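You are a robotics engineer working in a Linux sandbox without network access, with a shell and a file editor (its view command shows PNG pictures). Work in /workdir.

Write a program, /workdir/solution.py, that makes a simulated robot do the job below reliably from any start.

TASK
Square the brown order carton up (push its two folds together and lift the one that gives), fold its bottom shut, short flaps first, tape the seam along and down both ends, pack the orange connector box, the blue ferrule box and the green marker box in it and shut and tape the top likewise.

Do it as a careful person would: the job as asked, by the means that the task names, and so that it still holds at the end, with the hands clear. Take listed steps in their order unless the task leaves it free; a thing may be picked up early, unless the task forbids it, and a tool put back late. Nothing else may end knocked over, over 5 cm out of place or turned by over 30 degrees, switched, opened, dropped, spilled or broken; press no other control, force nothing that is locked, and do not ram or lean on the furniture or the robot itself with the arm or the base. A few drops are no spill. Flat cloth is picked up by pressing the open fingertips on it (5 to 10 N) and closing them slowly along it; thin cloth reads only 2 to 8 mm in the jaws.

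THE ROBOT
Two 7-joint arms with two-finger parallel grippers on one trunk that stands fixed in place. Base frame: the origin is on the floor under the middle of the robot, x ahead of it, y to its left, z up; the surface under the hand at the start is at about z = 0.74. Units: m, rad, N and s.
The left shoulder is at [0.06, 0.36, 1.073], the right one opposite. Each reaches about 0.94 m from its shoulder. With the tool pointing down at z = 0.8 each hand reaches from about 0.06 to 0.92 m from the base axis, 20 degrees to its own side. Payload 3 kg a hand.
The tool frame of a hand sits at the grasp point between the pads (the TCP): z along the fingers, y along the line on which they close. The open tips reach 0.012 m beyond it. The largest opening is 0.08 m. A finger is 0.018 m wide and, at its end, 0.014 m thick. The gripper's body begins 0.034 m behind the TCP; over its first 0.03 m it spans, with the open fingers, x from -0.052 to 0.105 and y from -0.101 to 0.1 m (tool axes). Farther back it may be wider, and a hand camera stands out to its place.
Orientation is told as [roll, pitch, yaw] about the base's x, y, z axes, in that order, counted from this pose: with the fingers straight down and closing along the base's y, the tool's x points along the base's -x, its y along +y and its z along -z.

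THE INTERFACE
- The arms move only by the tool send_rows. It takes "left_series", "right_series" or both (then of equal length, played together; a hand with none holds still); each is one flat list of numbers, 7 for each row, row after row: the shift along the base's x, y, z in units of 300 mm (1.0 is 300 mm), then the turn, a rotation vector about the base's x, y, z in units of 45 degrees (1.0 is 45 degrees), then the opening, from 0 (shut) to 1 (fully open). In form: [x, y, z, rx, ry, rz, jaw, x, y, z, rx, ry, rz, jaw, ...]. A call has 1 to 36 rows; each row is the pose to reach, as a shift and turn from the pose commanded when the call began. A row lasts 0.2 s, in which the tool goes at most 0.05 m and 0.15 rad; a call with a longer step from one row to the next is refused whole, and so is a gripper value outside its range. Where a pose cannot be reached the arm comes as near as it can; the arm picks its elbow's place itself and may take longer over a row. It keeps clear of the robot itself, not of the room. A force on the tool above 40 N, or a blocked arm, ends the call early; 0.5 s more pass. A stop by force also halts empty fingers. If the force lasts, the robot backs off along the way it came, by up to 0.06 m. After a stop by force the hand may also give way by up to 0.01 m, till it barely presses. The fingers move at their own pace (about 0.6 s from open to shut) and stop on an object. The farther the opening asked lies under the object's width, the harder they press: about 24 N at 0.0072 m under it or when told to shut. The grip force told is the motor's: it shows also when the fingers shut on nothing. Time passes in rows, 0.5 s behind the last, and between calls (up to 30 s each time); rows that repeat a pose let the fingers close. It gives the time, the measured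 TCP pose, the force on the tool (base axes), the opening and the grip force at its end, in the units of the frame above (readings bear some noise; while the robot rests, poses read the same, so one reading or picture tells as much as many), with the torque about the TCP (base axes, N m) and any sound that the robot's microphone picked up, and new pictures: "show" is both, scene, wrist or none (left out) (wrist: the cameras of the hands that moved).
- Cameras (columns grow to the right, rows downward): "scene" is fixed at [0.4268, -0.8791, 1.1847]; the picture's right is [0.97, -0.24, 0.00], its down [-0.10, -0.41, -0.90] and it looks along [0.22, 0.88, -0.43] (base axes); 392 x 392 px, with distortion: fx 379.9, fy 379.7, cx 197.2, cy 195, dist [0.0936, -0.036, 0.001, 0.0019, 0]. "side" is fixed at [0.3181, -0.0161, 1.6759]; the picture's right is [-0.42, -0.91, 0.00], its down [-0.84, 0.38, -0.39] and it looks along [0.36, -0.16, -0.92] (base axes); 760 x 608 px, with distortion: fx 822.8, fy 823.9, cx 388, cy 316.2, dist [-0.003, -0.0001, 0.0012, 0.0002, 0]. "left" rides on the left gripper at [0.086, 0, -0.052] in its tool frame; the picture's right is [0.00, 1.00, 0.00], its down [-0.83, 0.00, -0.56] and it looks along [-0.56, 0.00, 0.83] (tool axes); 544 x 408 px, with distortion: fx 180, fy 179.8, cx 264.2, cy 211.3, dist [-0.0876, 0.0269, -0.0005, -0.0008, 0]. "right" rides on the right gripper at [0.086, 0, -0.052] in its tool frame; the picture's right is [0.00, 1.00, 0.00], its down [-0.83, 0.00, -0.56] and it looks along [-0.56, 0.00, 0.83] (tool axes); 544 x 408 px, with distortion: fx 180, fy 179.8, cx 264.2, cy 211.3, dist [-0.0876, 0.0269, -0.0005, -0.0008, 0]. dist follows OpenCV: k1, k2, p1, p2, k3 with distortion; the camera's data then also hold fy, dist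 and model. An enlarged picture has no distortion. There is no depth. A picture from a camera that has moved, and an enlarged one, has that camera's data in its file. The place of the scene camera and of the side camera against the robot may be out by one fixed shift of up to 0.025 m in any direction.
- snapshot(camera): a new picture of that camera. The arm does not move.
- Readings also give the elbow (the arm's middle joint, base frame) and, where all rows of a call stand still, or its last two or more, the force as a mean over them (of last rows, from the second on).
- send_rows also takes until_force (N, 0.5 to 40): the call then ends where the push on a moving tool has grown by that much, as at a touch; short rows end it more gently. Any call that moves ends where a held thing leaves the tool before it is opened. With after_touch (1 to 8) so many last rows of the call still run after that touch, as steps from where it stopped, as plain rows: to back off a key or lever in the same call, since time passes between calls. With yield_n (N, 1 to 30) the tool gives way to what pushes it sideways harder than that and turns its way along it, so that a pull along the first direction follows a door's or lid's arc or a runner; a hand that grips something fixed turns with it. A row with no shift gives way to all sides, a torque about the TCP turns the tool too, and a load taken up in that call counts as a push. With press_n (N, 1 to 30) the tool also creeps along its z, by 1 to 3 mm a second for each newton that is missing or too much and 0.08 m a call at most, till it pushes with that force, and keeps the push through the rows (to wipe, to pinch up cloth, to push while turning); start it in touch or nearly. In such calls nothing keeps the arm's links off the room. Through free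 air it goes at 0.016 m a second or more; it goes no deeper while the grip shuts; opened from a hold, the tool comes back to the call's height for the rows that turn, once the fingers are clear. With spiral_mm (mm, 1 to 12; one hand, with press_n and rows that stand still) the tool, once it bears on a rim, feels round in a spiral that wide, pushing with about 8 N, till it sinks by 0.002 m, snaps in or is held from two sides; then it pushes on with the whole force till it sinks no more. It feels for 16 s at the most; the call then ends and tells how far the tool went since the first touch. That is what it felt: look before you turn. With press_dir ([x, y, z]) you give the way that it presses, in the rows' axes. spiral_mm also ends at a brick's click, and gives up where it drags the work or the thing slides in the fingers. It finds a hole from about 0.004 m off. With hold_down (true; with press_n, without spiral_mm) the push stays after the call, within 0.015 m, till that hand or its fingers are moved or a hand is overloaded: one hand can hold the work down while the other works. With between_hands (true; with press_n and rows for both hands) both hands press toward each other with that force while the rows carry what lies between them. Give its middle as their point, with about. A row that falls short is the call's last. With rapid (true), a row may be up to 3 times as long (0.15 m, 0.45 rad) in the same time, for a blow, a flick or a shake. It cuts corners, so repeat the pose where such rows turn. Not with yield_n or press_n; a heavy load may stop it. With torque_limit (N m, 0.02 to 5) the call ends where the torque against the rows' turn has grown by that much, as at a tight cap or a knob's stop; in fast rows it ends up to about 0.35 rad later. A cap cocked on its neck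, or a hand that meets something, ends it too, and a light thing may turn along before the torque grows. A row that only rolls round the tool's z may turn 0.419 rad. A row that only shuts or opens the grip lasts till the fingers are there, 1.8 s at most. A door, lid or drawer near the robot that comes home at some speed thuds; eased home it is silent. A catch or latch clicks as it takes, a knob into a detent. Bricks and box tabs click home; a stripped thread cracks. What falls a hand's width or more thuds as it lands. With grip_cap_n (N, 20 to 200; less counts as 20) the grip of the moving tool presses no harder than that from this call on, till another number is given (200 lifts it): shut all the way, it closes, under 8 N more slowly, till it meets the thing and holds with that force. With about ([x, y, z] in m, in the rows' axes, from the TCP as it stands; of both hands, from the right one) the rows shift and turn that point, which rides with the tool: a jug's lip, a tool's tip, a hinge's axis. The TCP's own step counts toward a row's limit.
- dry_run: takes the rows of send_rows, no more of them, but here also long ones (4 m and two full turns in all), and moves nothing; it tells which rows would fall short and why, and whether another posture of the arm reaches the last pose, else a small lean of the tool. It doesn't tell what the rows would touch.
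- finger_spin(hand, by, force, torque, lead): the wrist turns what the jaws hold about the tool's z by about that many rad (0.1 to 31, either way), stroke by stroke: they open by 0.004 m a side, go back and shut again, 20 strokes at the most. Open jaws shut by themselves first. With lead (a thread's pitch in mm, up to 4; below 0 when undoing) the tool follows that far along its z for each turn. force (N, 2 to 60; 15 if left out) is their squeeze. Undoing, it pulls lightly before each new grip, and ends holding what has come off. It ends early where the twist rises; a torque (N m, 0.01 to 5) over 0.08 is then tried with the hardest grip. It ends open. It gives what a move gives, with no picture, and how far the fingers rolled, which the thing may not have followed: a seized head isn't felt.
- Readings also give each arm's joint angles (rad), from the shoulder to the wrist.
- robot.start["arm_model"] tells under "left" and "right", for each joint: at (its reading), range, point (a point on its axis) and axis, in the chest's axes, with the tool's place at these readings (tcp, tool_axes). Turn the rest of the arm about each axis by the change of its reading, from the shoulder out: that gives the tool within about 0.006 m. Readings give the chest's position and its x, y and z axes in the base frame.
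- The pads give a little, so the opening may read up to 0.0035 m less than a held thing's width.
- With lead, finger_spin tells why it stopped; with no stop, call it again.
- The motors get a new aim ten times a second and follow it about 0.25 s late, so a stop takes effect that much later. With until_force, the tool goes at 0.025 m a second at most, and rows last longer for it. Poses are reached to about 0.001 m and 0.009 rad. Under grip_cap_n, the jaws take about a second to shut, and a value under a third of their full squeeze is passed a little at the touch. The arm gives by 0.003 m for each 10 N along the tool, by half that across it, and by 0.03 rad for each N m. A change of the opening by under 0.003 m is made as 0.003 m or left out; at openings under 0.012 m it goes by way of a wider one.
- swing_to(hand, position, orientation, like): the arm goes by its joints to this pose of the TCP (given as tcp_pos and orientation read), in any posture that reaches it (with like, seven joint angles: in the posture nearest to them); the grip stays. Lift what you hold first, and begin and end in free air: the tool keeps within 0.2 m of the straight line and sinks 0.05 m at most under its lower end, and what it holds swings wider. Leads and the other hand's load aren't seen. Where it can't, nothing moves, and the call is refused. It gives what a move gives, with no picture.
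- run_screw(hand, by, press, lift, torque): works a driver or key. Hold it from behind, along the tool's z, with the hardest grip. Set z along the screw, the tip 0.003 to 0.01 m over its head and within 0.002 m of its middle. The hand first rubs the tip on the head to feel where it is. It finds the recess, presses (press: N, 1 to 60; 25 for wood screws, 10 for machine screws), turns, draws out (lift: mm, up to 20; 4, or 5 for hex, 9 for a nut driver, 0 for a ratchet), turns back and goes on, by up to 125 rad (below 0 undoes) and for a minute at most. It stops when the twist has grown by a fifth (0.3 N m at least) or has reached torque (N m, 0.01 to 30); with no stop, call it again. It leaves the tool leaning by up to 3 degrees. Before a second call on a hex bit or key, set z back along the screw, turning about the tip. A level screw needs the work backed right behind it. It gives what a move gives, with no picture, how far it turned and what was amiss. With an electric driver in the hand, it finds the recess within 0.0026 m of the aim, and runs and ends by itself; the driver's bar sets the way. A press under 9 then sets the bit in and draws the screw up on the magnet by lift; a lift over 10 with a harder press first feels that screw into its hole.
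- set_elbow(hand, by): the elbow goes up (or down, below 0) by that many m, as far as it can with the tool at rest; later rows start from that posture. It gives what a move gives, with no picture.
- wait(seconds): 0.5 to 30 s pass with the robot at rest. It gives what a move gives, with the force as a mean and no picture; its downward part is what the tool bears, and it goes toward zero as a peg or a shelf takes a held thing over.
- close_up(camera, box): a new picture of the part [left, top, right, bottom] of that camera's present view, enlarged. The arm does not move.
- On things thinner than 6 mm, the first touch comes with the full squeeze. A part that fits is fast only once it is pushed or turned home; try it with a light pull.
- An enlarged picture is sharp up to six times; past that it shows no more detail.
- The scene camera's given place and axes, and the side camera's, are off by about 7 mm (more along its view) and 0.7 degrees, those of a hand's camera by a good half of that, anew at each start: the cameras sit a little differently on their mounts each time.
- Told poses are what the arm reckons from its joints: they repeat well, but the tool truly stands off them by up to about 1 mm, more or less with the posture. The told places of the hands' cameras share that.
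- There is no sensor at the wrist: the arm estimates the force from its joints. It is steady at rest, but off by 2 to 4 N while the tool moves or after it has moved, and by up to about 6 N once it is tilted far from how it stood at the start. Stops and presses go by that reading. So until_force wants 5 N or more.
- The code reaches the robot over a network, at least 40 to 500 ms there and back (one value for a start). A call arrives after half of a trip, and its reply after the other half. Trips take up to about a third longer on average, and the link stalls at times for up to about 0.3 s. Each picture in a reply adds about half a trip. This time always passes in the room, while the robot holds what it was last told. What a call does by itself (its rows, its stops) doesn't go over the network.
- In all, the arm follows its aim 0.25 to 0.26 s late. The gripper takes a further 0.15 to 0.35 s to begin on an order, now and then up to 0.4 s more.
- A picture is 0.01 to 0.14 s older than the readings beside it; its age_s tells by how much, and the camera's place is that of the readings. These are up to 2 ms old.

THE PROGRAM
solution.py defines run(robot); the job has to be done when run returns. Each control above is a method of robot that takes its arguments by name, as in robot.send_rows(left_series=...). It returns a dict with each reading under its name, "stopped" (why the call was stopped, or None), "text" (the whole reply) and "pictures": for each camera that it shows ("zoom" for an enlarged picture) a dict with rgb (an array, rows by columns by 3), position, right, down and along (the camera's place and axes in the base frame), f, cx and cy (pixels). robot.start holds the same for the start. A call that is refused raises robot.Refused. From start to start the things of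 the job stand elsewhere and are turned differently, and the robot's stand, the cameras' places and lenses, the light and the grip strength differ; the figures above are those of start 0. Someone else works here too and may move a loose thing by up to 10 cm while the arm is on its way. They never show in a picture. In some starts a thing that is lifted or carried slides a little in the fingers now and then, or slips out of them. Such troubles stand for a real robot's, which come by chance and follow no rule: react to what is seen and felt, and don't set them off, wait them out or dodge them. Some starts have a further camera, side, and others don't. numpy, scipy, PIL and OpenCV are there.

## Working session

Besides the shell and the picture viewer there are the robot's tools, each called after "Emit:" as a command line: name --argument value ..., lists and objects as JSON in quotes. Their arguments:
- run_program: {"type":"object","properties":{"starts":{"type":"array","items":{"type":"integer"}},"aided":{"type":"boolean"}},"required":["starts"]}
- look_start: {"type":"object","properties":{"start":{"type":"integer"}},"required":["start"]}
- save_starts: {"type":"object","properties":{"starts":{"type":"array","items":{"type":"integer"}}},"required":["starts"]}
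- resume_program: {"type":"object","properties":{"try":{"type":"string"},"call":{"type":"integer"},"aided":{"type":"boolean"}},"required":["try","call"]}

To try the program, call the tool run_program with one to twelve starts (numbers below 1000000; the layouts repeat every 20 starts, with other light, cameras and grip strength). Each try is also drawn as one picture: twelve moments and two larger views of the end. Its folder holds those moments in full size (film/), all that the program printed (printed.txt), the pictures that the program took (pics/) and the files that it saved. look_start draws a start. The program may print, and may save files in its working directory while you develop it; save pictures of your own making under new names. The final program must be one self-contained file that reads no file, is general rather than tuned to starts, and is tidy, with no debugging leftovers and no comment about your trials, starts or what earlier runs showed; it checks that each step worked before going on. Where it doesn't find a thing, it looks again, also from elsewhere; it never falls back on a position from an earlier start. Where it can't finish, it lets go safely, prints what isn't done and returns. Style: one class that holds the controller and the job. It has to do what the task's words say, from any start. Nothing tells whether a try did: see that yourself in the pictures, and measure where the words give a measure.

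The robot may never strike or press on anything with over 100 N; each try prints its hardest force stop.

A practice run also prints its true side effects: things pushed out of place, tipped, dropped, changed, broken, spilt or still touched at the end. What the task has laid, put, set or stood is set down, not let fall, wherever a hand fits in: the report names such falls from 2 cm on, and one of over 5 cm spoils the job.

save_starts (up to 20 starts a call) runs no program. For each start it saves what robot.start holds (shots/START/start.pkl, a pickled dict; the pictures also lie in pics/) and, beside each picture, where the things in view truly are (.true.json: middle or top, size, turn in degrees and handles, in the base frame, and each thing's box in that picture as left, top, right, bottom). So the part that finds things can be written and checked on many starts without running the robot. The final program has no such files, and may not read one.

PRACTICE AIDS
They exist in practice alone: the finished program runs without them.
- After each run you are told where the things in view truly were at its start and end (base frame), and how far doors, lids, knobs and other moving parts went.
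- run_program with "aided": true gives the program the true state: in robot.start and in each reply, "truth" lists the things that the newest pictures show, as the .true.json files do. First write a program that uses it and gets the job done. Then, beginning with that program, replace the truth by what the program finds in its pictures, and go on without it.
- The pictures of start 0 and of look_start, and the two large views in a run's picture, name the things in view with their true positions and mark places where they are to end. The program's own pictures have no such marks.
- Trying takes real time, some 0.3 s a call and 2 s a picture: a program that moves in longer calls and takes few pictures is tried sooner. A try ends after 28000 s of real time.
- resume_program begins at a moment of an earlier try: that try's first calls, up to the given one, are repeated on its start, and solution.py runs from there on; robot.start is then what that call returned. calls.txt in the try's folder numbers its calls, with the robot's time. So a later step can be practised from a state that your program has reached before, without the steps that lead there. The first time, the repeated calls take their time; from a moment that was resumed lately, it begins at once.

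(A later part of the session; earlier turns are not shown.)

```bash
cd /workdir; cat src/head.py src/ctrl.py src/look.py
```

```text
"""Squares a folding carton up, tapes its bottom, packs three boxes into it and tapes its top.

Everything is found in the pictures of the two hand cameras, by fitting shape models to them.
Lengths are in metres and angles in degrees, in the robot's base frame.
"""
import re
from contextlib import contextmanager, suppress
from functools import partial
from itertools import product

import cv2
import numpy as np
from scipy.ndimage import binary_closing
from scipy.spatial.transform import Rotation
from scipy.stats import theilslopes

HANDS = ('left', 'right')
X, Y, Z = np.eye(3)
TABLE = 0.74
FAST, BRISK, EASY, SLOW, CREEP = 0.048, 0.03, 0.016, 0.009, 0.005    # way of the tool in one row
ROW_TURN = 0.145                                                     # turn in one row (rad)
OPENING = 0.08

# The carton, from its middle to the middle of its walls' board.
HALF_LONG, HALF_SHORT, FLAP, BOARD = 0.112, 0.082, 0.08, 0.004
DEPTH, EDGE = 0.1, HALF_LONG + BOARD / 2
LEG = 0.046    # how far the tape goes down an end wall
FLAT_HALF, SLOT = np.array([0.19, 0.13]), -0.03
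BOXES = {'green marker box': (0.1, 0.048, 0.032),
         'blue ferrule box': (0.08, 0.05, 0.036),
         'orange connector box': (0.09, 0.052, 0.04)}
# In the order of packing: the hand's lean, the place along the carton and the hand's height at letting go.
PACKING = (('green marker box', 30, 0.06, 0.049), ('blue ferrule box', -25, -0.05, 0.053),
           ('orange connector box', 0, 0.003, 0.054))

# The tape gun in its own frame: x from the handle to the nose, z along the roller.
GUN_HALF_WIDTH, HANDLE_WIDTH, ROLLER_RADIUS = 0.029, 0.022, 0.0125
GUN_GRIP, ROLL, ROLLER = np.array([(-0.037, -0.017, -0.002), (0.0364, 0.0093, 0), (0.14, -0.05, 0)])
# How it may lie: its turn about its length, its pitch, the height of its middle and the place for the fingers.
GUN_LIES = {'right face': (0, 0, 0.029, GUN_GRIP),
            'wrong face': (180, -4, 0.027, (-0.056, 0.017, -0.008)),
            'edge, roll up': (90, -7, 0.046, (0.035, 0, 0.061)),
            'edge, nose up': (-90, -20, 0.048, (0.037, 0, 0.061)),
            'edge, handle up': (-90, 49, 0.087, (-0.076, 0, 0.17))}

# Places that both arms reach well.
FLAT_PLACE = np.array([0.47, 0.02, TABLE])
WORK_PLACE, WORK_HEADING = np.array([0.5, 0.12, TABLE]), 12
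PACK_PLACE, SIDE_PLACE = np.array([0.465, 0.11, TABLE]), np.array([0.48, 0.25, TABLE])
REST = {'left': np.array([0.45, 0.28, 1.08]), 'right': np.array([0.45, -0.28, 1.08])}
MAKE_WAY, HAND_OVER = np.array([0.44, -0.66, 1.08]), np.array([0.47, -0.18, 1.08])
GUN_WAY, GUN_SPOT = np.array([0.44, -0.25, TABLE + 0.15]), np.array([0.44, -0.26, TABLE])
SHOULDERS = {'left': np.array([0.06, 0.36, TABLE]), 'right': np.array([0.06, -0.36, TABLE])}    # seen from above
WRIST_MIDDLE = {'left': -70, 'right': 70}    # the yaw at which the last joint is in mid-range
ELBOW_OUT = (-0.2, 0.8, 0.6, 1.5, 0.0, 1.6, -2.5)    # joint angles, the same for either arm
LEVEL_HAND = (0.3, 0.4, -0.2, 2.4, 1.8, 1.4, -0.5)
PARKING = [np.array([x, 0.325, TABLE]) for x in (0.8, 0.72, 0.64)]
LEFT_SIDE, RIGHT_SIDE = (0.52, 0.18), (0.52, -0.5)    # middles of the table that each hand serves
OUTLOOK = {'left': ((0.3, -0.05, 0), (0.7, 0.45, 2)), 'right': ((0.3, -0.65, 0), (0.6, -0.15, 2))}

# How far a guess may be off: a thing's x, y and heading; a camera's place and turn (rad) on its mount.
SPREADS, MOUNT_SPREADS = (0.02, 0.02, 15), (0.002, 0.002, 0.005, 0.004, 0.004, 0.004)


def turn(axis, degrees):
    return Rotation.from_rotvec(np.asarray(axis) * np.radians(degrees)).as_matrix()


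def rotvec(rotation):
    return Rotation.from_matrix(rotation).as_rotvec()


def along(heading):
    return turn(Z, heading) @ X


def over(point, height=0.0):
    """The point at a height over the table that lies straight above or below a given one."""
    return np.array([point[0], point[1], TABLE + height])


def wrap(angle, period=360):
    return (angle + period / 2) % period - period / 2


def frame(z, x):
    return np.column_stack([x, np.cross(z, x), z])


def upright(yaw=0):
    """The tool with its fingers down; at yaw 0 they close along y and the camera is behind."""
    return frame(-Z, -along(yaw))


def leaning(toward, lean, camera=-1, down=-Z):
    """The tool with its fingers tipped from `down` to `toward`; camera=1 puts the camera ahead."""
    sin, cos = np.sin(np.radians(lean)), np.cos(np.radians(lean))
    return frame(toward * sin + down * cos, camera * (toward * cos - down * sin))


def wrist_turn(hand, start, goal):
    """The turn from one attitude of the tool to another; a wide one goes the way round that the wrist allows."""
    swing = rotvec(goal @ start.T)
    if abs(swing[2]) > 2.3:
        yaw = wrap(np.degrees(np.arctan2(-start[1, 0], -start[0, 0])) - WRIST_MIDDLE[hand])
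        if abs(yaw + np.degrees(swing[2])) > 180:
            return swing * (1 - 2 * np.pi / np.linalg.norm(swing))
    return swing


def to(position=None, rotation=None, jaw=None, pace=FAST):
    """A waypoint; what is left out stays as it was."""
    return position, rotation, jaw, pace


def tip_at(point, rotation, camera=-1, pace=FAST):
    """A waypoint that puts the leading edge of the open fingertips on a point."""
    return to(point - rotation @ (0.009 * camera, 0, 0.012), rotation, 1, pace)


def on_flap(hinge, inward, angle, radius, gap):
    """A point over the outer face of a flap that is folded inward from upright by `angle`."""
    sin, cos = np.sin(np.radians(angle)), np.cos(np.radians(angle))
    return hinge + inward * (radius * sin - gap * cos) + Z * (radius * cos + gap * sin)


GUN_HOLD = upright(0)    # the tool's axes in the gun's frame


class CartonPacker:
    """Controller and job. A step that fails raises RuntimeError, a slip InterruptedError."""

    def __init__(self, robot):
        self.robot = robot
        self.reading = robot.start
        self.heard = ''
        self.aim = {hand: (*self.pose(hand), 1.0) for hand in HANDS}
        self.failures = RuntimeError, InterruptedError, robot.Refused
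        self.mounts = {hand: np.zeros(6) for hand in HANDS}
        self.boxes, self.sizes = {}, dict(BOXES)    # where each box is, and its size as it lies
        self.gun = self.gun_home = self.gun_in_hand = None
        self.gun_lie = 'right face'
        self.centre = self.heading = self.height = None    # of the carton
        self.skew, self.flaps = 0, np.zeros(4)      # how far its ends are off square, and its flaps' angles

    # ---------------------------------------------------------------- controller

    def pose(self, hand):
        rotation = Rotation.from_euler('xyz', self.reading[hand + '_orientation']).as_matrix()
        return np.array(self.reading[hand + '_tcp_pos']), rotation @ upright()

    def width(self, hand):
        return self.reading[hand + '_grip_width']

    def holds(self, hand):
        return self.width(hand) > 0.015 and self.reading[hand + '_grasp_force'] > 10

    def adopt_pose(self, hands):
        """Takes the measured pose for the commanded one, as the robot does after a stop or a press."""
        for hand in hands:
            self.aim[hand] = (*self.pose(hand), self.aim[hand][2])

    def send(self, series, **options):
        holding = [hand for hand in series if self.holds(hand)]
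        self.reading = self.robot.send_rows(**{hand + '_series': rows for hand, rows in series.items()}, **options)
        text, stopped = self.reading['text'], self.reading['stopped']
        self.heard += ' '.join(line for line in text.splitlines() if line.startswith('heard'))
        if stopped or 'press_n' in options or 'out of reach' in text:
            self.adopt_pose(series)
        if stopped and ('left the tool' in stopped or not all(map(self.holds, holding))):
            raise InterruptedError(stopped)
        if stopped and 'until_force' not in options:
            raise RuntimeError(stopped)

    @staticmethod
    def rows_through(starts, paths):
        """Straight rows through each path's waypoints; all paths pass their n-th waypoint together."""
        now, rows = dict(starts), {key: [] for key in paths}
        for index in range(max(map(len, paths.values()))):
            legs, count = {}, 1
            for key, path in paths.items():
                *goal, pace = path[index] if index < len(path) else to()
                goal = [old if new is None else new for old, new in zip(now[key], goal)]
                legs[key] = goal[0] - now[key][0], wrist_turn(key, now[key][1], goal[1]), goal[2]
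                need = max(np.linalg.norm(legs[key][0]) / pace, np.linalg.norm(legs[key][1]) / ROW_TURN)
                count = max(count, int(np.ceil(need - 1e-6)))
            for key, (shift, swing, jaw) in legs.items():
                position, rotation, _ = now[key]
                rows[key] += [(position + shift * part, Rotation.from_rotvec(swing * part).as_matrix() @ rotation, jaw)
                              for part in np.arange(1, count + 1) / count]
                now[key] = rows[key][-1]
        return rows

    @staticmethod
    def as_series(rows, start):
        return [float(number) for position, rotation, jaw in rows
                for number in (*(position - start[0]) / 0.3, *rotvec(rotation @ start[1].T) / (np.pi / 4), jaw)]

    def move(self, left=(), right=(), **options):
        """Leads the hands through their waypoints; after a stop they go on only if they feel that the way is free."""
        paths = {hand: path for hand, path in zip(HANDS, (left, right)) if path}
        self.heard = ''
        while any(paths.values()):
            rows = self.rows_through(self.aim, paths)
            count = min(36, *map(len, rows.values()))
            for hand in paths:
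                turned = [np.linalg.norm(rotvec(row[1] @ self.aim[hand][1].T)) for row in rows[hand][:count]]
                count = next((index for index in range(1, count) if turned[index] > 2.9), count)
            series = {hand: self.as_series(rows[hand][:count], self.aim[hand]) for hand in paths}
            self.aim.update({hand: rows[hand][count - 1] for hand in paths})
            try:
                self.send(series, **options)
            except RuntimeError as stop:
                count = int(re.search(r'row (\d+)|$', str(stop))[1] or 0)
                if options or not count:
                    raise
                self.move(**{hand: [to(*rows[hand][count - 1])] for hand in paths}, until_force=20)
                if self.reading['stopped']:
                    raise
            paths = {hand: [to(*row) for row in rows[hand][count:]] for hand in paths}

    def reach(self, hand, position, force=10):
        """Goes to a position feeling its way; tells whether it got there without a touch."""
        self.move(**{hand: [to(position, pace=EASY)]}, until_force=force)
        return not self.reading['stopped']

    def move_both(self, waypoints, inward, *settings):
        """Mirror-image moves: waypoints(inward, *setting) for the left hand, with -inward for the right."""
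        self.move(*([waypoints(side * inward, *setting) for setting in settings] for side in (1, -1)))

    def retreat(self):
        """Opens both hands and draws them back and up."""
        def way(position, rotation, _):
            clear = position - rotation[:, 2] * 0.04
            return [*[to(jaw=1)] * 4, to(clear, pace=EASY), to(over(clear, max(clear[2] - TABLE, 0.36)), pace=BRISK)]

        self.move(*(way(*self.aim[hand]) for hand in HANDS))

    def carry(self, middle, path, force):
        """Carries what is clamped between the hands; the path shifts and turns its middle."""
        start = (np.zeros(3), np.eye(3), 1.0)
        series = self.as_series(self.rows_through({'middle': start}, {'middle': path})['middle'], start)
        self.send({hand: series for hand in HANDS}, between_hands=True, press_n=force,
                  about=[float(number) for number in middle - self.pose('right')[0]])

    def swing(self, hand, position, rotation, posture):
        """Goes to a pose in free air by the joints, ending near the given posture."""
        self.reading = self.robot.swing_to(
            hand=hand, position=[float(number) for number in position], like=list(posture),
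            orientation=[float(number) for number in Rotation.from_matrix(rotation @ upright().T).as_euler('xyz')])
        self.adopt_pose([hand])
        if self.reading['stopped']:
            raise RuntimeError(self.reading['stopped'])

    def untwist(self, *hands):
        """Straight moves slowly wind the upper arm round; this brings the elbow back over the arm."""
        for hand in hands:
            joints = self.reading[hand + '_joint angles']
            if abs(joints[2]) > 0.4:
                self.swing(hand, *self.aim[hand][:2], (joints[0] + joints[2], 0, 0, 2.3, 0, 0.9, joints[6]))

    # ---------------------------------------------------------------- looking

    def look(self, *hands, cut=0.22):
        """Views of the hands' cameras; the usual cut leaves out the rows that show the fingers."""
        return [make_view(self.robot.snapshot(camera=hand)['pictures'][hand], self.mounts[hand], cut) for hand in hands]

    def overlook(self, centre, height, spread=0.17):
        """Brings the hands to either side above a place and returns their views of it."""
        self.move(*([to(centre + (-0.05, side * spread, height), leaning(X, 10), 1)] for side in (1, -1)))
        self.adopt_pose(HANDS)
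        self.untwist(*HANDS)
        return self.look(*HANDS)

    def survey(self):
        """Finds the carton, the gun and the boxes and, from their known shapes, how the cameras sit."""
        def scene(*numbers):
            mounts, poses = np.reshape(numbers[:12], (2, 6)), np.reshape(numbers[12:], (-1, 3))
            parts = [part for model, pose in zip(models, poses) for part in placed(model, *pose)]
            return [(dict(view, mount=mounts[index % 2]), parts) for index, view in enumerate(views)]

        models, views = [flat_model(), gun_model(self.gun_lie), *(box_model(*box) for box in BOXES.items())], []
        for x, spread in ((0.47, 0.27), (0.58, 0.33), (0.38, 0.2)):
            views += self.overlook(np.array([x, -0.07, TABLE]), 0.36, spread)
            self.move([to(np.array([x + 0.03, spread - 0.07, 1.02]), upright(-90))],
                      [to(np.array([x + 0.03, -spread - 0.09, 1.06]), upright(90))])
            views += self.look(*HANDS)
            found = [locate_flat(views, (0.5, -0.1), 0.35), locate(views, models[1], RIGHT_SIDE, 0.3),
                     *(locate(views, model, LEFT_SIDE, 0.33) for model in models[2:])]
            if min(match for _, match in found) > 0.2:
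                break
        else:
            raise RuntimeError('could not find the carton, the tape gun and all three boxes')
        numbers, _ = adjust(scene, np.concatenate([np.zeros(12), *(pose for pose, _ in found)]),
                            MOUNT_SPREADS * 2 + SPREADS * len(found), (10, 8, 6, 5, 5))
        self.mounts = dict(zip(HANDS, numbers[:12].reshape(2, 6)))
        (self.centre, self.heading), self.gun, *boxes = map(on_table, numbers[12:].reshape(-1, 3))
        self.boxes = dict(zip(BOXES, boxes))

    def seek(self, hand, models, around):
        """Which of some models lies near a place, and how; looks again from higher up and from all sides."""
        for place in (None, (-0.06, 0), (-0.06, 0.12), (-0.06, -0.12), (0.12, 0), (-0.2, 0)):
            if place:
                self.move(**{hand: [to(over(self.aim[hand][0], 0.34), jaw=1),
                                    to(np.clip(around + (*place, 0.34), *OUTLOOK[hand]), upright())]})
            views = self.look(hand)
            found = {key: locate(views, parts, around, 0.3 if place else 0.13) for key, parts in models.items()}
            best = max(found, key=lambda key: found[key][1])
            if found[best][1] > 0.5:
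                return best, on_table(found[best][0])
        raise RuntimeError('lost sight of what the %s hand was to take' % hand)

    def find_box(self, name):
        """Finds a box, which may have tipped onto its side."""
        length, width, height = BOXES[name]
        models = {size: box_model(name, size) for size in ((length, width, height), (length, height, width))}
        self.sizes[name], self.boxes[name] = self.seek('left', models, self.boxes[name][0])

    def box_between_fingers(self, name):
        centre, heading = self.boxes[name]
        (x, y, *_), match = fit(self.look('left'), partial(placed, box_model(name, self.sizes[name])),
                                (*centre[:2], heading, 0), (*SPREADS, 0.003))
        return match > 0.3 and np.hypot(x - centre[0], y - centre[1]) < 0.008

    def find_gun(self, hand):
        self.gun_lie, self.gun = self.seek(hand, {lie: gun_model(lie) for lie in GUN_LIES}, self.gun[0])

    def handle_in_fingers(self):
        """Height and tilt of the gun's handle in the right hand."""
        position, rotation = self.pose('right')
        x, _, z = ((handle_points(*self.look('right', cut=0.7)) - position) @ rotation).T
        if len(x) < 100:    # it has swung too near the camera to be seen
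            return np.array([0.01, 16])
        slope, height = theilslopes(-z, x, method='joint')[:2]
        return np.array([height, np.degrees(np.arctan(slope))])

    def find_flat_carton(self):
        """Looks at the flat carton from both sides, from higher up if need be."""
        for height, reach in ((0.23, 0.13), (0.36, 0.35)):
            self.move(*([to(self.centre + (0, side * 0.17, height), leaning(-side * Y, 15), 1)] for side in (1, -1)))
            self.adopt_pose(HANDS)
            self.untwist(*HANDS)
            pose, match = locate_flat(self.look(*HANDS), self.centre, reach)
            if match > 0.35:
                self.centre, self.heading = on_table(pose)
                return
        raise RuntimeError('lost sight of the flat carton')

    def fit_carton(self, views, model, guess, spreads):
        """Fits a model near the carton's last place, then farther off; returns its own numbers if it is there."""
        for off in product((0, -0.06, 0.06), (0, -0.06, 0.06), (0, -30, 30)):
            numbers, match = fit(views, lambda x, y, heading, *own: placed(model(*own), x, y, heading),
                                 (*np.add((*self.centre[:2], self.heading), off), *guess), SPREADS + spreads)
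            if match > 0.65:
                self.centre, self.heading = on_table(numbers[:3])
                return numbers[3:]
        return None

    def find_carton(self, short, long, back=0.0):
        """Finds the standing carton and its flaps' angles, expected as given; returns the views."""
        def misfit(side, angle):
            flaps = np.where(np.arange(4) == side, angle, self.flaps)
            parts = placed(carton_model(self.height, self.skew, *flaps), *self.centre[:2], self.heading)
            return sum(abs(draw(view, parts)['card'] - view['card']).sum() for view in views) + 8 * abs(angle - self.flaps[side])

        for rise, flaps in ((0.17, (short, long) * 2), (0.22, (short, long) * 2), (0.17, self.flaps)):
            views = self.overlook(self.centre - X * back, self.height + rise + 0.06 * (long < 90))
            found = self.fit_carton(views, partial(carton_model, self.height), (0, *flaps), (8, 3, 3, 3, 3))
            if found is not None:
                self.skew, self.flaps = found[0], found[1:]
                self.flaps = np.array([min((self.flaps[side], *range(-60, 91, 10)), key=partial(misfit, side)) for side in range(4)])
                return views
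        raise RuntimeError('the carton is not as it should be')

    def near_half_taped(self, views):
        """Whether tape shows all along the seam's near half and down the near wall."""
        top, ahead, left = self.axes(self.height)
        line = np.array([*(top - ahead * place for place in np.linspace(0, EDGE - 0.01, 12)),
                         *(top - ahead * EDGE - Z * drop for drop in np.linspace(0.012, LEG - 0.012, 4))])
        warmth = sample(views, 'warmth', line[:, None] + left * np.array([-0.009, 0.009, -0.05, 0.05])[:, None])
        return np.all(warmth[:, :2].min(1) - warmth[:, 2:].mean(1) > 0.12)

    def boxes_inside(self, views):
        """The boxes whose colour shows in the carton's opening."""
        opening = placed([('opening', block((-0.1, -0.07, self.height), (0.1, 0.07, self.height)))], *self.centre[:2], self.heading)
        return {name for name in BOXES
                if sum((draw(view, opening)['opening'] * view[name.split()[0]]).sum() for view in views) > 60}
```

```bash
cd /workdir; sed -n 1,290p src/job.py
```

```text
    # ---------------------------------------------------------------- the small boxes

    def pick_box(self, name, least_lean):
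        """Takes a box across its width with the left hand, looking again on the way down; returns place and lean."""
        for attempt in range(6):
            centre, heading = self.boxes[name]
            x, y, _ = centre - SHOULDERS['left']
            lean = np.interp(np.hypot(x, y), (0.25, 0.35), (30, 0))    # the arm cannot fold up any nearer
            handy = np.degrees(np.arctan2(y, x)) if lean else -75
            heading = handy + wrap(heading - handy, 180)
            hold = leaning(-along(heading), lean, 1)
            back = hold[:, 2] * -0.13
            level = max(back[2], self.aim['left'][0][2] - TABLE)
            self.move([to(over(centre + back, level), hold, 1), to(centre + back)])
            self.find_box(name)
            (centre, seen), (_, width, height), lean = self.boxes[name], self.sizes[name], max(lean, least_lean)
            if np.linalg.norm(self.aim['left'][0] - centre - back) > 0.03:
                continue
            grip = centre + Z * (height - np.interp(lean, (0, 17), (0.011, 0.002)))
            jaw = (width + (0.015 if attempt < 2 else 0.009)) / OPENING
            self.move([to(centre + Z * (height + 0.028), leaning(-along(heading + wrap(seen - heading, 180)), lean, 1), jaw)])
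            if self.reach('left', grip) and self.box_between_fingers(name):
                self.move([to(jaw=0)])
                if abs(self.width('left') - width) < 0.008:
                    return grip, lean
            self.move([to(jaw=jaw), to(grip + Z * 0.1)])
        raise RuntimeError('could not take the ' + name)

    def carry_box(self, name, path):
        """Leads the held box along a path and tells whether it stayed in the hand; if not, finds it."""
        try:
            self.move(path)
            return True
        except InterruptedError:
            self.boxes[name] = over(self.aim['left'][0]), self.boxes[name][1]
            self.move([to(over(self.aim['left'][0], 0.3), jaw=1)])
            self.find_box(name)
            return False

    def park_box(self, name):
        def room(place):
            return min(np.linalg.norm(place - centre) for other, (centre, _) in self.boxes.items() if other != name)

        grip, lean = self.pick_box(name, 0)
        place = next((place for place in PARKING if room(place) > 0.075), max(PARKING, key=room))
        goal = place + Z * (grip[2] - TABLE + 0.001)
        self.boxes[name] = place, -90
        return self.carry_box(name, [to(grip + Z * 0.05), to(goal + Z * 0.05, leaning(Y, lean, 1)), to(goal + Z * 0.008),
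                                     to(goal, pace=SLOW), to(jaw=0.88), to(goal + Z * 0.09)])

    def clear_work_place(self):
        for name in sorted(BOXES, key=lambda name: np.linalg.norm(self.boxes[name][0] - PARKING[1])):
            self.repeat(partial(self.park_box, name), 'could not set the %s aside' % name)

    # ---------------------------------------------------------------- squaring up

    def lay_flat_carton(self):
        """Slides the flat carton before the robot, with the fold that gives to the right."""
        def press(inward, part, height, pace):
            spot = turn(Z, swing * part) @ inward
            return to(self.centre + (FLAT_PLACE - self.centre) * part - spot * reach + Z * (height + 0.012),
                      leaning(spot, 0), 0, pace)

        for _ in range(7):
            self.find_flat_carton()
            swing = wrap(-90 - self.heading)
            if abs(swing) < 4 and np.linalg.norm(self.centre - FLAT_PLACE) < 0.02:
                return
            swing = np.clip(swing, -50, 50)
            inward = along(-90 - swing / 2)
            reach = 1 / np.max(np.abs(turn(Z, -self.heading) @ inward)[:2] / (FLAT_HALF - 0.035))
            self.move_both(press, inward, (0, 0.09, FAST), (0, 0.02, FAST), (0, 0.007, CREEP),
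                           (0.5, 0.007, EASY), (1, 0.007, EASY), (1, 0.06, FAST))
            self.centre, self.heading = FLAT_PLACE, self.heading + swing
        raise RuntimeError('could not slide the flat carton into place')

    def square_up(self):
        """Pushes the folds together, lifts the one that gives and folds it past square to tire the creases."""
        self.lay_flat_carton()
        right = along(self.heading)
        floor = self.centre - right * 0.08    # middle of the wall that stays on the table

        def stop(place, height, lean, pace=FAST):
            return tip_at(floor + right * place + Z * height, leaning(right, lean), pace=pace)

        def fold(place, height, lean, pace=FAST):
            return tip_at(floor + right * place + Z * height, leaning(-right, lean), pace=pace)

        def lift(angle, bite, sag, lean, pace=SLOW):
            sin, cos = np.sin(np.radians(angle)), np.cos(np.radians(angle))
            return fold(0.11 + 0.16 * cos - bite, 0.003 + 0.16 * sin - sag, lean, pace)

        self.move([stop(-0.125, 0.06, 0), stop(-0.122, 0.015, 1), stop(-0.122, 0.0037, 1, CREEP),
                   stop(-0.105, 0.0037, 8, 0.003)],
                  [fold(0.285, 0.06, 0), fold(0.282, 0.015, 8), fold(0.282, 0.008, 8), fold(0.263, 0.008, 8)])
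        self.move([to()] * 5 + [stop(-0.108, 0.009, 20), stop(-0.11, 0.015, 33), to()],
                  [lift(8, 0.007, 0, 8), lift(15, 0.005, 0.001, 8), lift(25, 0.002, 0.002, 8), lift(35, 0, 0.003, 8),
                   lift(45, -0.002, 0.004, 8), lift(60, -0.003, 0.005, 0), lift(75, -0.004, 0.006, -8),
                   lift(88, -0.005, 0.006, -17)])
        self.move([stop(-0.2, 0.05, 30), stop(-0.25, 0.18, 10)])
        self.move(right=[*(lift(angle, -0.005, 0.005, -17, 0.012) for angle in (100, 115, 126)),
                         *(lift(angle, -0.012, 0.001, -17, EASY) for angle in (115, 100, 85)),
                         lift(70, -0.012, 0.001, -10, EASY), lift(60, -0.03, -0.04, 0, BRISK)])
        self.centre = floor + right * 0.01
        found = self.fit_carton(self.overlook(self.centre, 0.33), sleeve_model, (60,), (15,))
        return found is not None and found[0] > 45

    # ---------------------------------------------------------------- handling the carton

    def axes(self, height=0.0):
        """The carton's middle at a height, its long axis (away from the robot) and its short one (to the left)."""
        return self.centre + Z * height, along(self.heading), along(self.heading + 90)

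    @staticmethod
    def clamp(axis, inward, middle, half, roll, lean, pace=FAST):
        """A hand lying nearly level against a wall, rolled about the axis between the hands."""
        return tip_at(middle - inward * half, leaning(inward, lean, 1, turn(axis, roll) @ -Z), 1, pace)

    def level_hands(self, axis, middle):
        """Brings both hands, lying nearly level, to either side above a point."""
        for hand, side in zip(HANDS, (1, -1)):
            self.swing(hand, *self.clamp(axis, side * axis, middle + Z * 0.1, 0.19, 45, 65)[:2], LEVEL_HAND)

    def stand_up(self):
        """Squeezes the lying sleeve square and stands it on its top flaps."""
        right = along(self.heading)
        middle, goal = self.centre + Z * 0.09, FLAT_PLACE + (0.03, 0.06, 0.1315)
        shift, clamp = goal - middle, partial(self.clamp, right)
        self.level_hands(right, middle)
        self.move_both(clamp, right, (middle + Z * 0.01, 0.16, 45, 77),
                       (middle, 0.14, 45, 77, EASY), (middle, 0.11, 45, 77, CREEP))
        self.carry(middle, [to(Z * 0.04, pace=EASY), to(Z * 0.08, turn(right, -30), pace=0.02),
                            to(shift / 2 + Z * 0.06, turn(right, -60), pace=0.02),
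                            to(shift + Z * 0.02, turn(right, -90), pace=0.02), to(shift + Z * 0.004, pace=SLOW)], 15)
        self.move_both(clamp, right, (goal, 0.109, -45, 77, 0.003), (goal, 0.122, -45, 77, CREEP),
                       (goal, 0.17, -45, 77), (goal + Z * 0.12, 0.2, -45, 50))
        self.centre, self.heading = on_table((*goal[:2], self.heading + 180))
        self.height = FLAP + DEPTH + 0.0055
        self.find_carton(0, 0)

    def turn_by_flap(self):
        """Takes the carton by its near long flap, which still stands up, and turns it to the work place."""
        def flap(part, rise, pace):
            heading = self.heading + (WORK_HEADING - self.heading) * part
            centre = self.centre + (WORK_PLACE - self.centre) * part
            return to(centre + along(heading + 90) * HALF_SHORT + Z * (self.height + FLAP - 0.022 + rise),
                      upright(heading - 180), pace=pace)

        self.move([to(*flap(0, 0.06, FAST)[:2], 0.6), flap(0, 0, BRISK), to(jaw=0)], [to(REST['right'])])
        turned = self.width('left') > 0.001
        with suppress(InterruptedError):
            if turned:
                self.move([flap(0, 0.003, FAST), *(flap(part, 0.003, EASY) for part in (0.25, 0.5, 0.75, 1)), flap(1, 0, FAST)])
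        self.move([to(jaw=0.6), to(self.aim['left'][0] + Z * 0.06)])
        if turned:
            position, rotation, _ = self.aim['left']
            self.heading = np.degrees(np.arctan2(rotation[1, 0], rotation[0, 0]))
            self.centre = over(position) - along(self.heading + 90) * HALF_SHORT
        self.find_carton(0, 0)
        return np.linalg.norm(self.centre - WORK_PLACE) < 0.035 and abs(self.heading - WORK_HEADING) < 12

    def shift(self, place):
        """Cages two opposite corners in the open fingers and slides the carton toward a place and the work heading."""
        swing = WORK_HEADING - self.heading
        if np.linalg.norm(self.centre - place) < 0.02 and abs(swing) < 7:
            return True
        swing /= 1 + abs(swing) // 105
        half = np.array([HALF_LONG, HALF_SHORT, 0]) + BOARD / 2

        def cage(signs, part, gap, rise, pace):
            rotation = turn(Z, self.heading + swing * part)
            corner = self.centre + (place - self.centre) * part + rotation @ (signs * half)
            inward = -rotation @ signs / np.sqrt(2)
            return to(corner + inward * (0.031 - gap) + Z * (self.height - 0.014 + rise), leaning(inward, 0), 1, pace)

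        corners = [np.array([x, y, 0]) for x in (1, -1) for y in (1, -1)]
        leftmost = max(corners, key=lambda signs: Y @ turn(Z, self.heading + swing / 2) @ (signs * half))
        self.move_both(cage, leftmost, (0, 0.016, 0.1, FAST), (0, 0.016, 0, BRISK), (0, 0.001, 0, CREEP),
                       *((part, 0.001, 0, EASY) for part in np.arange(1, 7) / 6), (1, 0.012, 0, SLOW), (1, 0.016, 0.1, FAST))
        self.centre, self.heading = place, self.heading + swing
        self.find_carton(*self.flaps[:2])
        return False

    def slide_carton(self, place):
        self.repeat(partial(self.shift, place), 'could not slide the carton into place', 6)

    def turn_over(self):
        """Rolls the carton onto its far end and on onto its taped bottom."""
        middle, ahead, left = self.axes(0.125)
        right, clamp = -left, partial(self.clamp, -left)

        def roll(middle, goal):
            shift = goal - middle
            self.carry(middle, [to(Z * 0.03, pace=EASY), to(Z * 0.055, turn(right, -30), pace=0.02),
                                to(shift / 2 + Z * 0.058, turn(right, -60), pace=0.02),
                                to(shift + Z * 0.02, turn(right, -90), pace=0.02),
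                                to(shift + Z * 0.004, pace=SLOW)], 12)

        self.level_hands(right, middle)
        self.move_both(clamp, right, (middle, 0.13, 45, 77),
                       (middle, 0.1, 45, 77, EASY), (middle, 0.081, 45, 77, CREEP))
        on_end = PACK_PLACE + Z * 0.1145
        roll(middle, on_end)
        middle, goal = on_end - ahead * 0.012 + Z * 0.015, PACK_PLACE + Z * 0.071 + ahead * 0.015
        self.move_both(clamp, right, (on_end, 0.08, -45, 77, 0.003), (on_end, 0.1, -45, 77, CREEP))
        self.adopt_pose(HANDS)
        self.move_both(clamp, right, (on_end + Z * 0.02, 0.11, -45, 77), (middle + Z * 0.02, 0.11, 22, 77),
                       (middle + Z * 0.02, 0.11, 90, 77), (middle, 0.1, 90, 77, EASY), (middle, 0.081, 90, 77, CREEP))
        roll(middle, goal)
        self.move_both(clamp, right, (goal, 0.08, 0, 77, 0.003), (goal, 0.1, 0, 77, CREEP), (goal, 0.13, 0, 77),
                       (goal + Z * 0.18, 0.19, -30, 50))
        self.centre, self.height = PACK_PLACE, DEPTH + 0.008
        self.find_carton(0, 0)

    # ---------------------------------------------------------------- the flaps

    def long_flap(self, inward, angle, radius, pace=SLOW):
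        """A waypoint with both fingertips on the outside of a long flap."""
        hinge, rotation = self.centre + Z * (self.height - 0.0045) - inward * HALF_SHORT, leaning(inward, 40)
        return to(on_flap(hinge, inward, angle, radius, 0.0135) - rotation[:, 2] * 0.003, rotation, 1, pace)

    def bend_flaps(self, waypoints, axis, way, short, long):
        """Both hands bend the two flaps across an axis, till the short and the long flaps stand about as given."""
        for _ in range(3):
            try:
                self.move_both(waypoints, -self.axes()[axis], *way)
            except RuntimeError:
                self.retreat()
            self.find_carton(short, long)
            if max(abs(self.flaps - (short, long) * 2)) < 20:
                return
        raise RuntimeError('the flaps do not stay as they are bent')

    def press_long_flaps(self, *approach):
        """Creases both long flaps down; they spring back half way."""
        self.bend_flaps(self.long_flap, 2, [*approach, (75, 0.055), (90, 0.055), (90, 0.055),
                                            (60, 0.056, 0.02), (30, 0.06, 0.02), (0, 0.13, FAST)], 90, 43)

    def fold_bottom(self):
        """Folds the short flaps in, so far that they stay down, and then the long flaps over them."""
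        def short_flap(inward, angle, radius, lean=12, pace=SLOW):
            fingers = leaning(inward, lean)[:, 2]
            tip = on_flap(self.centre + Z * (self.height - 0.0085) - inward * HALF_LONG, inward, angle, radius, 0.01)
            return to(tip + leaning(inward, lean)[:, 0] * 0.047 - fingers * 0.004,
                      frame(fingers, np.cross(inward, Z)), 1, pace)

        way = [(-30, 0.11, 12, FAST), (-15, 0.06, 12, BRISK), (0, 0.06), (30, 0.058), (60, 0.05), (90, 0.045), (110, 0.042),
               (130, 0.04, 6), (150, 0.037, 3), (160, 0.035, 0), (168, 0.035, 0), (140, 0.035, 3, EASY),
               (100, 0.04, 8, EASY), (70, 0.04, 12, EASY), (30, 0.05, 12, BRISK), (0, 0.12, 12, FAST)]
        self.bend_flaps(short_flap, 1, way, 90, 0)
        self.press_long_flaps((-15, 0.17, FAST), (-40, 0.12, FAST), (-20, 0.06, BRISK), (0, 0.06), (20, 0.06), (40, 0.058), (60, 0.056))

    def spread_top(self):
        """Bends the top flaps outward, so that a hand gets down to the carton's floor."""
        def inside(half, inward, angle, radius, gap=0.0125, pace=SLOW):
            hinge = self.centre + Z * (self.height - 0.006) - inward * half
            return to(on_flap(hinge, inward, angle, radius, -gap), leaning(inward, 22), 1, pace)

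        way = [(0, 0.13, 0.028, FAST), (0, 0.073, 0.028, BRISK), (0, 0.073), (-25, 0.072), (-45, 0.063), (-70, 0.058),
               (-92, 0.058), (-60, 0.06, 0.0125, 0.02), (-30, 0.08, 0.0125, BRISK), (0, 0.15, 0.0125, FAST)]
        self.bend_flaps(partial(inside, HALF_SHORT), 2, way, 0, -44)
        self.bend_flaps(partial(inside, HALF_LONG), 1, way, -44, -44)

    def fold_top(self):
        """Folds the short flaps in and holds them there while the first long flap comes over them."""
        def short_flap(inward, angle, radius, pace=SLOW):
            hinge = self.centre + Z * (self.height - 0.008) - inward * HALF_LONG
            rotation = leaning(inward, 25, -np.sign(inward[0]))
            return to(on_flap(hinge, inward, angle, radius, 0.0135) - rotation[:, 2] * 0.003, rotation, 1, pace)

        way = [(-35, 0.15, FAST), (-52, 0.11, FAST), (-55, 0.075, EASY), (-40, 0.066), (-20, 0.062), (0, 0.06), (30, 0.058),
               (60, 0.052), (90, 0.047), (118, 0.045), (90, 0.047, EASY), (50, 0.055, EASY), (10, 0.08, BRISK), (-10, 0.15, FAST)]
        self.bend_flaps(short_flap, 1, way, 56, -44)
        top, _, left = self.axes(self.height)
        hold = top + left * 0.04
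        reach = [(-50, 0.15, FAST), (-75, 0.11, FAST)]
        rise = [(-72, 0.062, EASY), (-45, 0.06), (-20, 0.06), (0, 0.06), (20, 0.06), (40, 0.058), (60, 0.056), (72, 0.055)]
        self.move([to(hold + Z * 0.14, frame(-Z, left), 1), to(hold + Z * 0.07), to(hold + Z * 0.006, pace=SLOW)],
                  [self.long_flap(left, *setting) for setting in reach])
        self.move(right=[self.long_flap(left, *setting) for setting in rise])
        self.move([to(hold + left * 0.015 + Z * 0.1, pace=BRISK), *(self.long_flap(-left, *setting) for setting in reach + rise)])
        self.press_long_flaps()

    # ---------------------------------------------------------------- packing

    def pack_box(self, name, lean, place, height):
        """Sets a box on the carton's floor; the hand leans to clear the end walls."""
        floor, ahead, left = self.axes()
        offset = self.boxes[name][0] - floor
```

```bash
cd /workdir; sed -n 291,560p src/job.py
```

```text
        if abs(offset @ ahead) < HALF_LONG and abs(offset @ left) < HALF_SHORT:
            print('the %s slipped out of the fingers into the carton' % name)
            return True
        grip, held = self.pick_box(name, 17)
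        goal = floor + ahead * place + left * 0.005 + Z * (height + self.sizes[name][2] - BOXES[name][2])
        hold = turn(left, -lean) @ leaning(left, held, 1)
        return self.carry_box(name, [
            to(grip + Z * 0.05), to(over(grip, 0.21)), to(goal + Z * 0.16, hold), to(goal + Z * 0.03),
            to(goal + Z * 0.01, pace=SLOW), to(goal, pace=CREEP), *[to(jaw=self.sizes[name][1] / OPENING + 0.11)] * 5,
            to(goal - hold[:, 2] * 0.02, pace=EASY), to(goal + Z * 0.2)])

    def pack(self):
        self.spread_top()
        self.move(right=[to(REST['right'], upright())])
        for name, *setting in PACKING:
            self.repeat(partial(self.pack_box, name, *setting), 'could not pack the ' + name)
        missing = set(BOXES) - self.boxes_inside(self.find_carton(-44, -44))
        if missing:
            raise RuntimeError('not in the carton: ' + ', '.join(missing))

    # ---------------------------------------------------------------- the tape gun

    def gun_grip(self):
        """Where the fingers take the gun as it lies, and the same point in the gun's frame."""
        (centre, heading), grip = self.gun, np.array(GUN_LIES[self.gun_lie][-1])
        return centre + turn(Z, heading) @ grip + Z * GUN_HALF_WIDTH, grip

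    def over_gun(self, hand):
        """Looks at the gun from above its handle; tells whether it still lies as it did."""
        place, heading = self.gun_grip()[0], self.gun[1]
        self.move(**{hand: [to(place + Z * 0.17, upright(heading), 1)]})
        self.find_gun(hand)
        return np.linalg.norm(self.gun_grip()[0] - place) < 0.03 and abs(wrap(self.gun[1] - heading)) < 30

    def take_gun(self, hand):
        """Takes the gun by its handle or, if it stands on edge, by its top; tells whether the hand has it."""
        if not self.over_gun(hand):
            return False
        (place, grip), jaw = self.gun_grip(), 1 if 'edge' in self.gun_lie else 0.6
        self.move(**{hand: [to(place + Z * 0.055, upright(self.gun[1]), jaw)]})
        if self.reach(hand, place) and self.grip_gun(hand, grip):
            self.gun_home = self.gun_home or self.gun
            return True
        self.move(**{hand: [*[to(jaw=jaw)] * 3, to(place + Z * 0.1)]})
        return False

    def grip_gun(self, hand, grip):
        self.move(**{hand: [to(jaw=0)]})
        self.gun_in_hand = grip, GUN_HOLD
        return -0.004 < self.width(hand) - HANDLE_WIDTH < (0.04 if 'edge' in self.gun_lie else 0.004)

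    def gun_at(self, roller, rotation, pace=FAST):
        """A waypoint that brings the gun's roller to a point, with the gun's axes as given."""
        grip, hold = self.gun_in_hand
        return to(roller + rotation @ (grip - ROLLER), rotation @ hold, pace=pace)

    def on_seam(self, place, height, pitch, pace=FAST, aside=0.0):
        """The roller by the seam: `place` counts toward the robot, and at pitch 90 the nose is down."""
        top, ahead, left = self.axes(self.height)
        nose = turn(left, -pitch) @ -ahead
        return self.gun_at(top - ahead * place - left * aside + Z * height, frame(-left, nose), pace)

    def lay_gun_down(self, hand, centre, heading, *way, tilt=0):
        """Sets the gun on the table; one that stood on edge is tilted so far that it settles on a face."""
        rotation, jaw = turn(Z, heading) @ turn(X, tilt), min(self.width(hand) / OPENING + 0.33, 1)
        roller = centre + rotation @ (ROLLER + Z * GUN_HALF_WIDTH) + Z * GUN_HALF_WIDTH * np.sin(np.radians(tilt))
        self.move(**{hand: [*way, self.gun_at(roller + Z * 0.03, rotation, BRISK)]})
        self.reach(hand, self.gun_at(roller + Z * 0.002, rotation)[0], 15)
        self.move(**{hand: [*[to(jaw=jaw)] * 3, self.gun_at(roller + rotation @ Z * 0.12, rotation)]})
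        self.gun = centre, heading

    def put_gun_back(self):
        self.lay_gun_down('right', *self.gun_home, to(GUN_WAY, upright(self.gun_home[1])))

    def pass_gun(self):
        """The left hand, which holds the gun from its wrong face, hands it to the right one nose down."""
        grip = HAND_OVER + Z * 0.033
        self.move([to(GUN_WAY, upright(45)), to(HAND_OVER, frame(-Y, Z))])
        self.move(right=[to(grip - Y * 0.2, frame(Y, Z), 0.8), to(grip - Y * 0.06), to(grip, pace=EASY)])
        if not self.grip_gun('right', GUN_GRIP - X * 0.052):
            raise RuntimeError('could not pass the tape gun on')
        self.move([*[to(jaw=0.8)] * 5, to(HAND_OVER + Y * 0.1, pace=BRISK), to(REST['left'], upright())])
        self.gun_lie = 'right face'

    def make_room_for_gun(self):
        """Slides the carton aside if the gun lies so near it that a hand could not come down there."""
        floor, _, left = self.axes()
        if (floor - self.gun_grip()[0]) @ left < HALF_SHORT + 0.14:
            self.find_carton(90, 90)
            self.slide_carton(SIDE_PLACE)

    def gun_is_home(self):
        """Tells whether the gun lies as it was found; if not, brings it nearer to that.

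        The left hand helps where the gun lies on its wrong face, too near for the right arm or turned away from it.
        """
        place, heading = self.gun_grip()[0], wrap(self.gun[1] - 30) + 30
        handy = self.gun_lie != 'wrong face' and heading > -55 and np.linalg.norm(place - SHOULDERS['right']) > 0.31
        hand = 'right' if handy or heading > 40 or place[1] < -0.4 else 'left'
        if hand == 'left':
            self.move([to(HAND_OVER)], [to(MAKE_WAY, upright())])
            self.untwist(*HANDS)
        elif not self.over_gun(hand):
            return False
        (centre, heading), home = self.gun, self.gun_home
        if self.gun_lie == 'right face' and np.linalg.norm(centre - home[0]) < 0.025 and abs(wrap(heading - home[1])) < 15:
            return True
        if self.take_gun(hand):
            with self.minding_gun():
                lifted = self.aim[hand][0] + Z * 0.03
                self.move(**{hand: [to(lifted, pace=BRISK), to(np.minimum(lifted, GUN_SPOT + (0.06, 0, 1)), pace=BRISK)]})
                if (hand, self.gun_lie) == ('left', 'wrong face'):
                    self.pass_gun()
                    self.put_gun_back()
                elif (hand, self.gun_lie) == ('right', 'right face'):
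                    self.lay_gun_down(hand, *home)
                else:
                    self.lay_gun_down(hand, GUN_SPOT, 0, tilt=50 if hand == 'right' and 'edge' in self.gun_lie else 0)
        if hand == 'left':
            self.move([to(over(self.aim[hand][0], 0.34)), to(REST[hand], upright())])
            self.untwist(*HANDS)
        return False

    @contextmanager
    def minding_gun(self):
        """If the gun slips out of a hand, takes both hands clear and looks where it fell."""
        try:
            yield
        except InterruptedError as slip:
            below = over(self.aim['left' if 'left hand' in str(slip) else 'right'][0])
            self.move(*([to(self.aim[hand][0] + (0, side * 0.06, 0.1), jaw=1), to(REST[hand], upright())]
                        for hand, side in zip(HANDS, (1, -1))))
            self.untwist(*HANDS)
            self.gun = below, self.gun[1]
            self.find_gun('right')
            self.make_room_for_gun()

    # ---------------------------------------------------------------- taping

    def hold_flaps(self):
        """The left hand presses both long flaps down at the far end, a finger on each."""
        top, ahead, _ = self.axes(self.height)
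        self.swing('left', top + ahead * 0.098 + Z * 0.17, leaning(-ahead, 45), ELBOW_OUT)
        self.move([to(top + ahead * 0.098 + Z * height, None, jaw, pace) for height, jaw, pace in (
            (0.058, 1, FAST), (0.032, 0.85, SLOW), (0.017, 0.7, SLOW), (0.008, 0.6, CREEP))])

    def roller_on_seam(self):
        """Where the roller is, as place and height in the terms of on_seam."""
        top, ahead, _ = self.axes(self.height)
        (position, rotation, _), (grip, hold) = self.aim['right'], self.gun_in_hand
        roller = position + rotation @ hold.T @ (ROLLER - grip)
        return (top - roller) @ ahead, (roller - top)[2]

    def bring_gun(self, allowed):
        """Carries the gun gently to the carton's side; lays it back if it tips farther than allowed in the fingers."""
        self.repeat(partial(self.take_gun, 'right'), 'could not take the tape gun')
        lifted, at_first = self.aim['right'][0] + Z * 0.04, self.handle_in_fingers()
        for way in ([to(lifted, pace=SLOW), to(GUN_WAY, pace=0.02)], [self.on_seam(0.05, 0.045, 115, EASY, 0.15)]):
            self.move(right=way)
            rise, tip = self.handle_in_fingers() - at_first
            self.gun_in_hand = GUN_GRIP - turn(Y, -tip) @ Z * rise, turn(Y, -tip) @ GUN_HOLD
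            if tip > allowed:
                self.put_gun_back()
                self.move(right=[to(REST['right'], upright())])
                self.untwist('right')
                return False
        return True

    def tape_along(self):
        """Rolls tape on from beyond the seam's middle to its near end."""
        seam = self.on_seam
        self.move(right=[seam(0.02, 0.04, 112), seam(-0.025, 0.033, 112, BRISK), seam(-0.025, 0.026, 112, SLOW)])
        self.move(right=[to()] * 14 + [seam(0.005, 0.026, 97, SLOW), seam(EDGE - 0.009, 0.026, 97, SLOW)],
                  press_n=11, press_dir=[0, 0, -1])
        self.gun_in_hand[0][0] -= self.roller_on_seam()[1] - ROLLER_RADIUS

    def tape_down(self):
        """Leads the tape round the edge and down the near wall while the left hand backs the far one, and cuts it."""
        top, ahead, _ = self.axes(self.height)
        seam, normal = self.on_seam, along(self.heading + self.skew)

        def back(gap, height, pace):
            return tip_at(top + ahead * (EDGE + gap) + Z * height, leaning(-normal, 45), pace=pace)

        def corner(angle, radius):
            sin, cos = np.sin(np.radians(angle)), np.cos(np.radians(angle))
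            return seam(EDGE + radius * sin, radius * cos, 97 + 69 * angle / 90, CREEP)

        self.move([to(), to(self.aim['left'][0] + Z * 0.02, pace=EASY), back(0.014, 0.014, EASY), back(0.012, -0.024, EASY),
                   back(0.001, -0.024, CREEP)],
                  [corner(0, 0.013), corner(30, 0.014), corner(60, 0.015), corner(90, 0.016)])
        self.adopt_pose(['right'])
        self.move(right=[seam(EDGE + 0.017, -0.009, 166, CREEP)])
        self.move(right=[to()] * 15 + [seam(EDGE + 0.017, -LEG, 166, 0.004), to()],
                  press_n=13, press_dir=[float(number) for number in normal])
        wall = self.roller_on_seam()[0] + 0.003
        for last in (129, 121, 113):
            self.move(right=[*(seam(wall, -LEG, last + more) for more in (16, 8, 0)), to()])
            if 'snap' in self.heard:
                break
        self.move([back(0.015, -0.024, EASY), back(0.015, 0.1, FAST)],
                  [seam(0.15, -LEG, 130, EASY), seam(0.15, 0.01, 105), seam(0.08, 0.02, 120, aside=0.17)])
        self.adopt_pose(HANDS)

    def tape_near_half(self):
        """Lays one strip and puts the gun back; tells whether the strip shows on the seam and the wall."""
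        self.slide_carton(WORK_PLACE)
        self.move(right=[to(REST['right'])])
        self.hold_flaps()
        with self.minding_gun():
            if any(map(self.bring_gun, (6, 8, 10, 20))):
                self.tape_along()
                self.tape_down()
                self.put_gun_back()
        self.repeat(self.gun_is_home, 'could not put the tape gun back', 10)
        self.move(right=[to(REST['right'], upright())])
        self.slide_carton(WORK_PLACE)
        return self.near_half_taped(self.find_carton(90, 90, back=0.08)[1:])

    def tape(self):
        """One strip toward each end, with a half turn of the carton between them; they overlap in the middle."""
        for half_turn in (0, 180):
            self.heading += half_turn
            self.repeat(self.tape_near_half, 'the tape does not stick', 6)

    # ---------------------------------------------------------------- the whole job

    @staticmethod
    def repeat(step, complaint, tries=4):
        """Repeats a step till it tells that it has worked."""
        if not any(step() for _ in range(tries)):
            raise RuntimeError(complaint)

    def erect(self):
        self.survey()
        self.clear_work_place()
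        self.repeat(self.square_up, 'the carton does not open')
        self.stand_up()
        self.repeat(self.turn_by_flap, 'could not turn the carton to the work place')

    def let_go(self):
        """Sets down what the hands hold and takes them clear."""
        for hand in HANDS:
            with suppress(*self.failures):
                self.adopt_pose([hand])
                if self.holds(hand):
                    if hand == 'right':
                        self.move(right=[to(self.aim[hand][0] + Z * 0.05, pace=EASY)])
                        self.put_gun_back()
                    else:
                        self.reach(hand, over(self.aim[hand][0], 0.02))
        with suppress(*self.failures):
            self.retreat()

    def run(self):
        steps = [('square the carton up', self.erect), ('fold the bottom', self.fold_bottom), ('tape the bottom', self.tape),
                 ('turn the carton over', self.turn_over), ('pack the boxes', self.pack),
                 ('fold the top', self.fold_top), ('tape the top', self.tape)]
        for index, (_, step) in enumerate(steps):
            try:
                step()
            except self.failures as trouble:
                self.let_go()
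                print('Stopped: %s. Not done: %s.' % (trouble, ', '.join(name for name, _ in steps[index:])))
                return
        print('The carton is packed and taped.')


def run(robot):
    CartonPacker(robot).run()
```

```bash
cd /workdir; grep -n -i -E "FAKE|slip|Interrupt|left the tool|Error" runs/081_start150/log.txt | cut -c1-220; echo; grep -n -i -E "FAKE|Error" runs/081_start135/log.txt | cut -c1-200; ls runs/081_start150; ls runs/081_start150/film
```

```text
92:#108 t253 lay_gun_down<put_gun_back |r p[ 0.377 -0.616  0.799] w0.0 g20 M[ 0.  -0.1 -0.1] stopped in row 26 (right hand): the held thing left the tool; the commanded pose is now the measured one
121:#142 t332 bring_gun<tape_near_half |r p[ 0.41  -0.445  0.846] e[ -29.6 -195.4  -44.2] w0.0 g20 M[ 0.1 -0.1  0. ] stopped in row 15 (right hand): the held thing left the tool; the commanded pose is now the measured on
190:#218 t515 bend_flaps<spread_top |l p[0.628 0.148 0.853] e[  70.3   14.6 -138.8] |r p[0.293 0.077 0.853] e[ -69.8  -14.7 -138.6] stopped in row 19 (left hand): FAKE
218:#246 t570 carry_box<pack_box |l p[0.718 0.326 0.892] e[ 258.3  210.4 -102.5] stopped in row 4 (left hand): the held thing left the tool; the commanded pose is now the measured one

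48:#54 t78 square_up<erect |l p[0.471 0.22  0.76 ] |r p[ 0.473 -0.092  0.9  ] e[  0.9 -62.7 -11. ] F[-2. -9. 11.] stopped in row 22 (left hand): FAKE
55:#65 t102 stand_up<erect |l p[0.472 0.215 0.835] e[-0.9 49.5  9.7] F[-1. -6.  6.] |r p[ 0.479 -0.132  0.835] e[  1.2 -50.7   9.3] stopped in row 4 (left hand): FAKE
70:#80 t139 bend_flaps<fold_bottom |l p[0.604 0.144 0.906] e[-23.1  -5.6  17. ] F[-1.  1.  6.] |r p[0.374 0.095 0.904] e[23.7  5.9 15.7] F[-2. -0.  5.] stopped in row 32 (left hand): FAKE
123:#137 t280 hold_flaps<tape_near_half |l p[0.595 0.143 0.975] e[-0.2  0.  41.6] stopped in row 5 (left hand): FAKE
128:#142 t287 take_gun<bring_gun |r p[ 0.498 -0.49   0.861] e[ 1.  -0.1 38.7] stopped in row 3 (right hand): FAKE
209:#226 t506 bend_flaps<press_long_flaps |l p[0.46  0.135 0.861] e[   8.2  -68.5 -115.2] F[-0.  0.  7.] |r p[0.468 0.078 0.862] e[  -7.8   68.5 -113.8] F[-1. -5.  5.] stopped in row 4 (left hand): FA
237:#255 t580 tape_down<tape_near_half |r p[0.298 0.077 0.957] e[ 3.3  0.5 -0.2] F[-7. -2. -5.] w22.6 g37 M[-0.1  1.2 -0.2] heard: snap, rip, snap stopped in row 6 (right hand): FAKE
253:#272 t617 shift<slide_carton |l p[0.549 0.234 0.868] e[ -2.   -2.4 -66.1] |r p[0.45  0.006 0.868] e[  0.8   2.1 -66.5] stopped in row 5 (left hand): FAKE
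274:#295 t664 bring_gun<tape_near_half |r p[ 0.441 -0.227  0.911] e[  -9.4 -178.6 -156.6] F[-2. -0. -5.] w21.9 g36 M[0.2 0.  0. ] stopped in row 3 (right hand): FAKE
calls.txt
film
film.png
log.txt
pics
printed.txt
rep
solution.py
views
00_0s.png
01_37s.png
02_75s.png
03_103s.png
04_150s.png
05_226s.png
06_307s.png
07_419s.png
08_574s.png
09_676s.png
10_775s.png
11_857s.png
```

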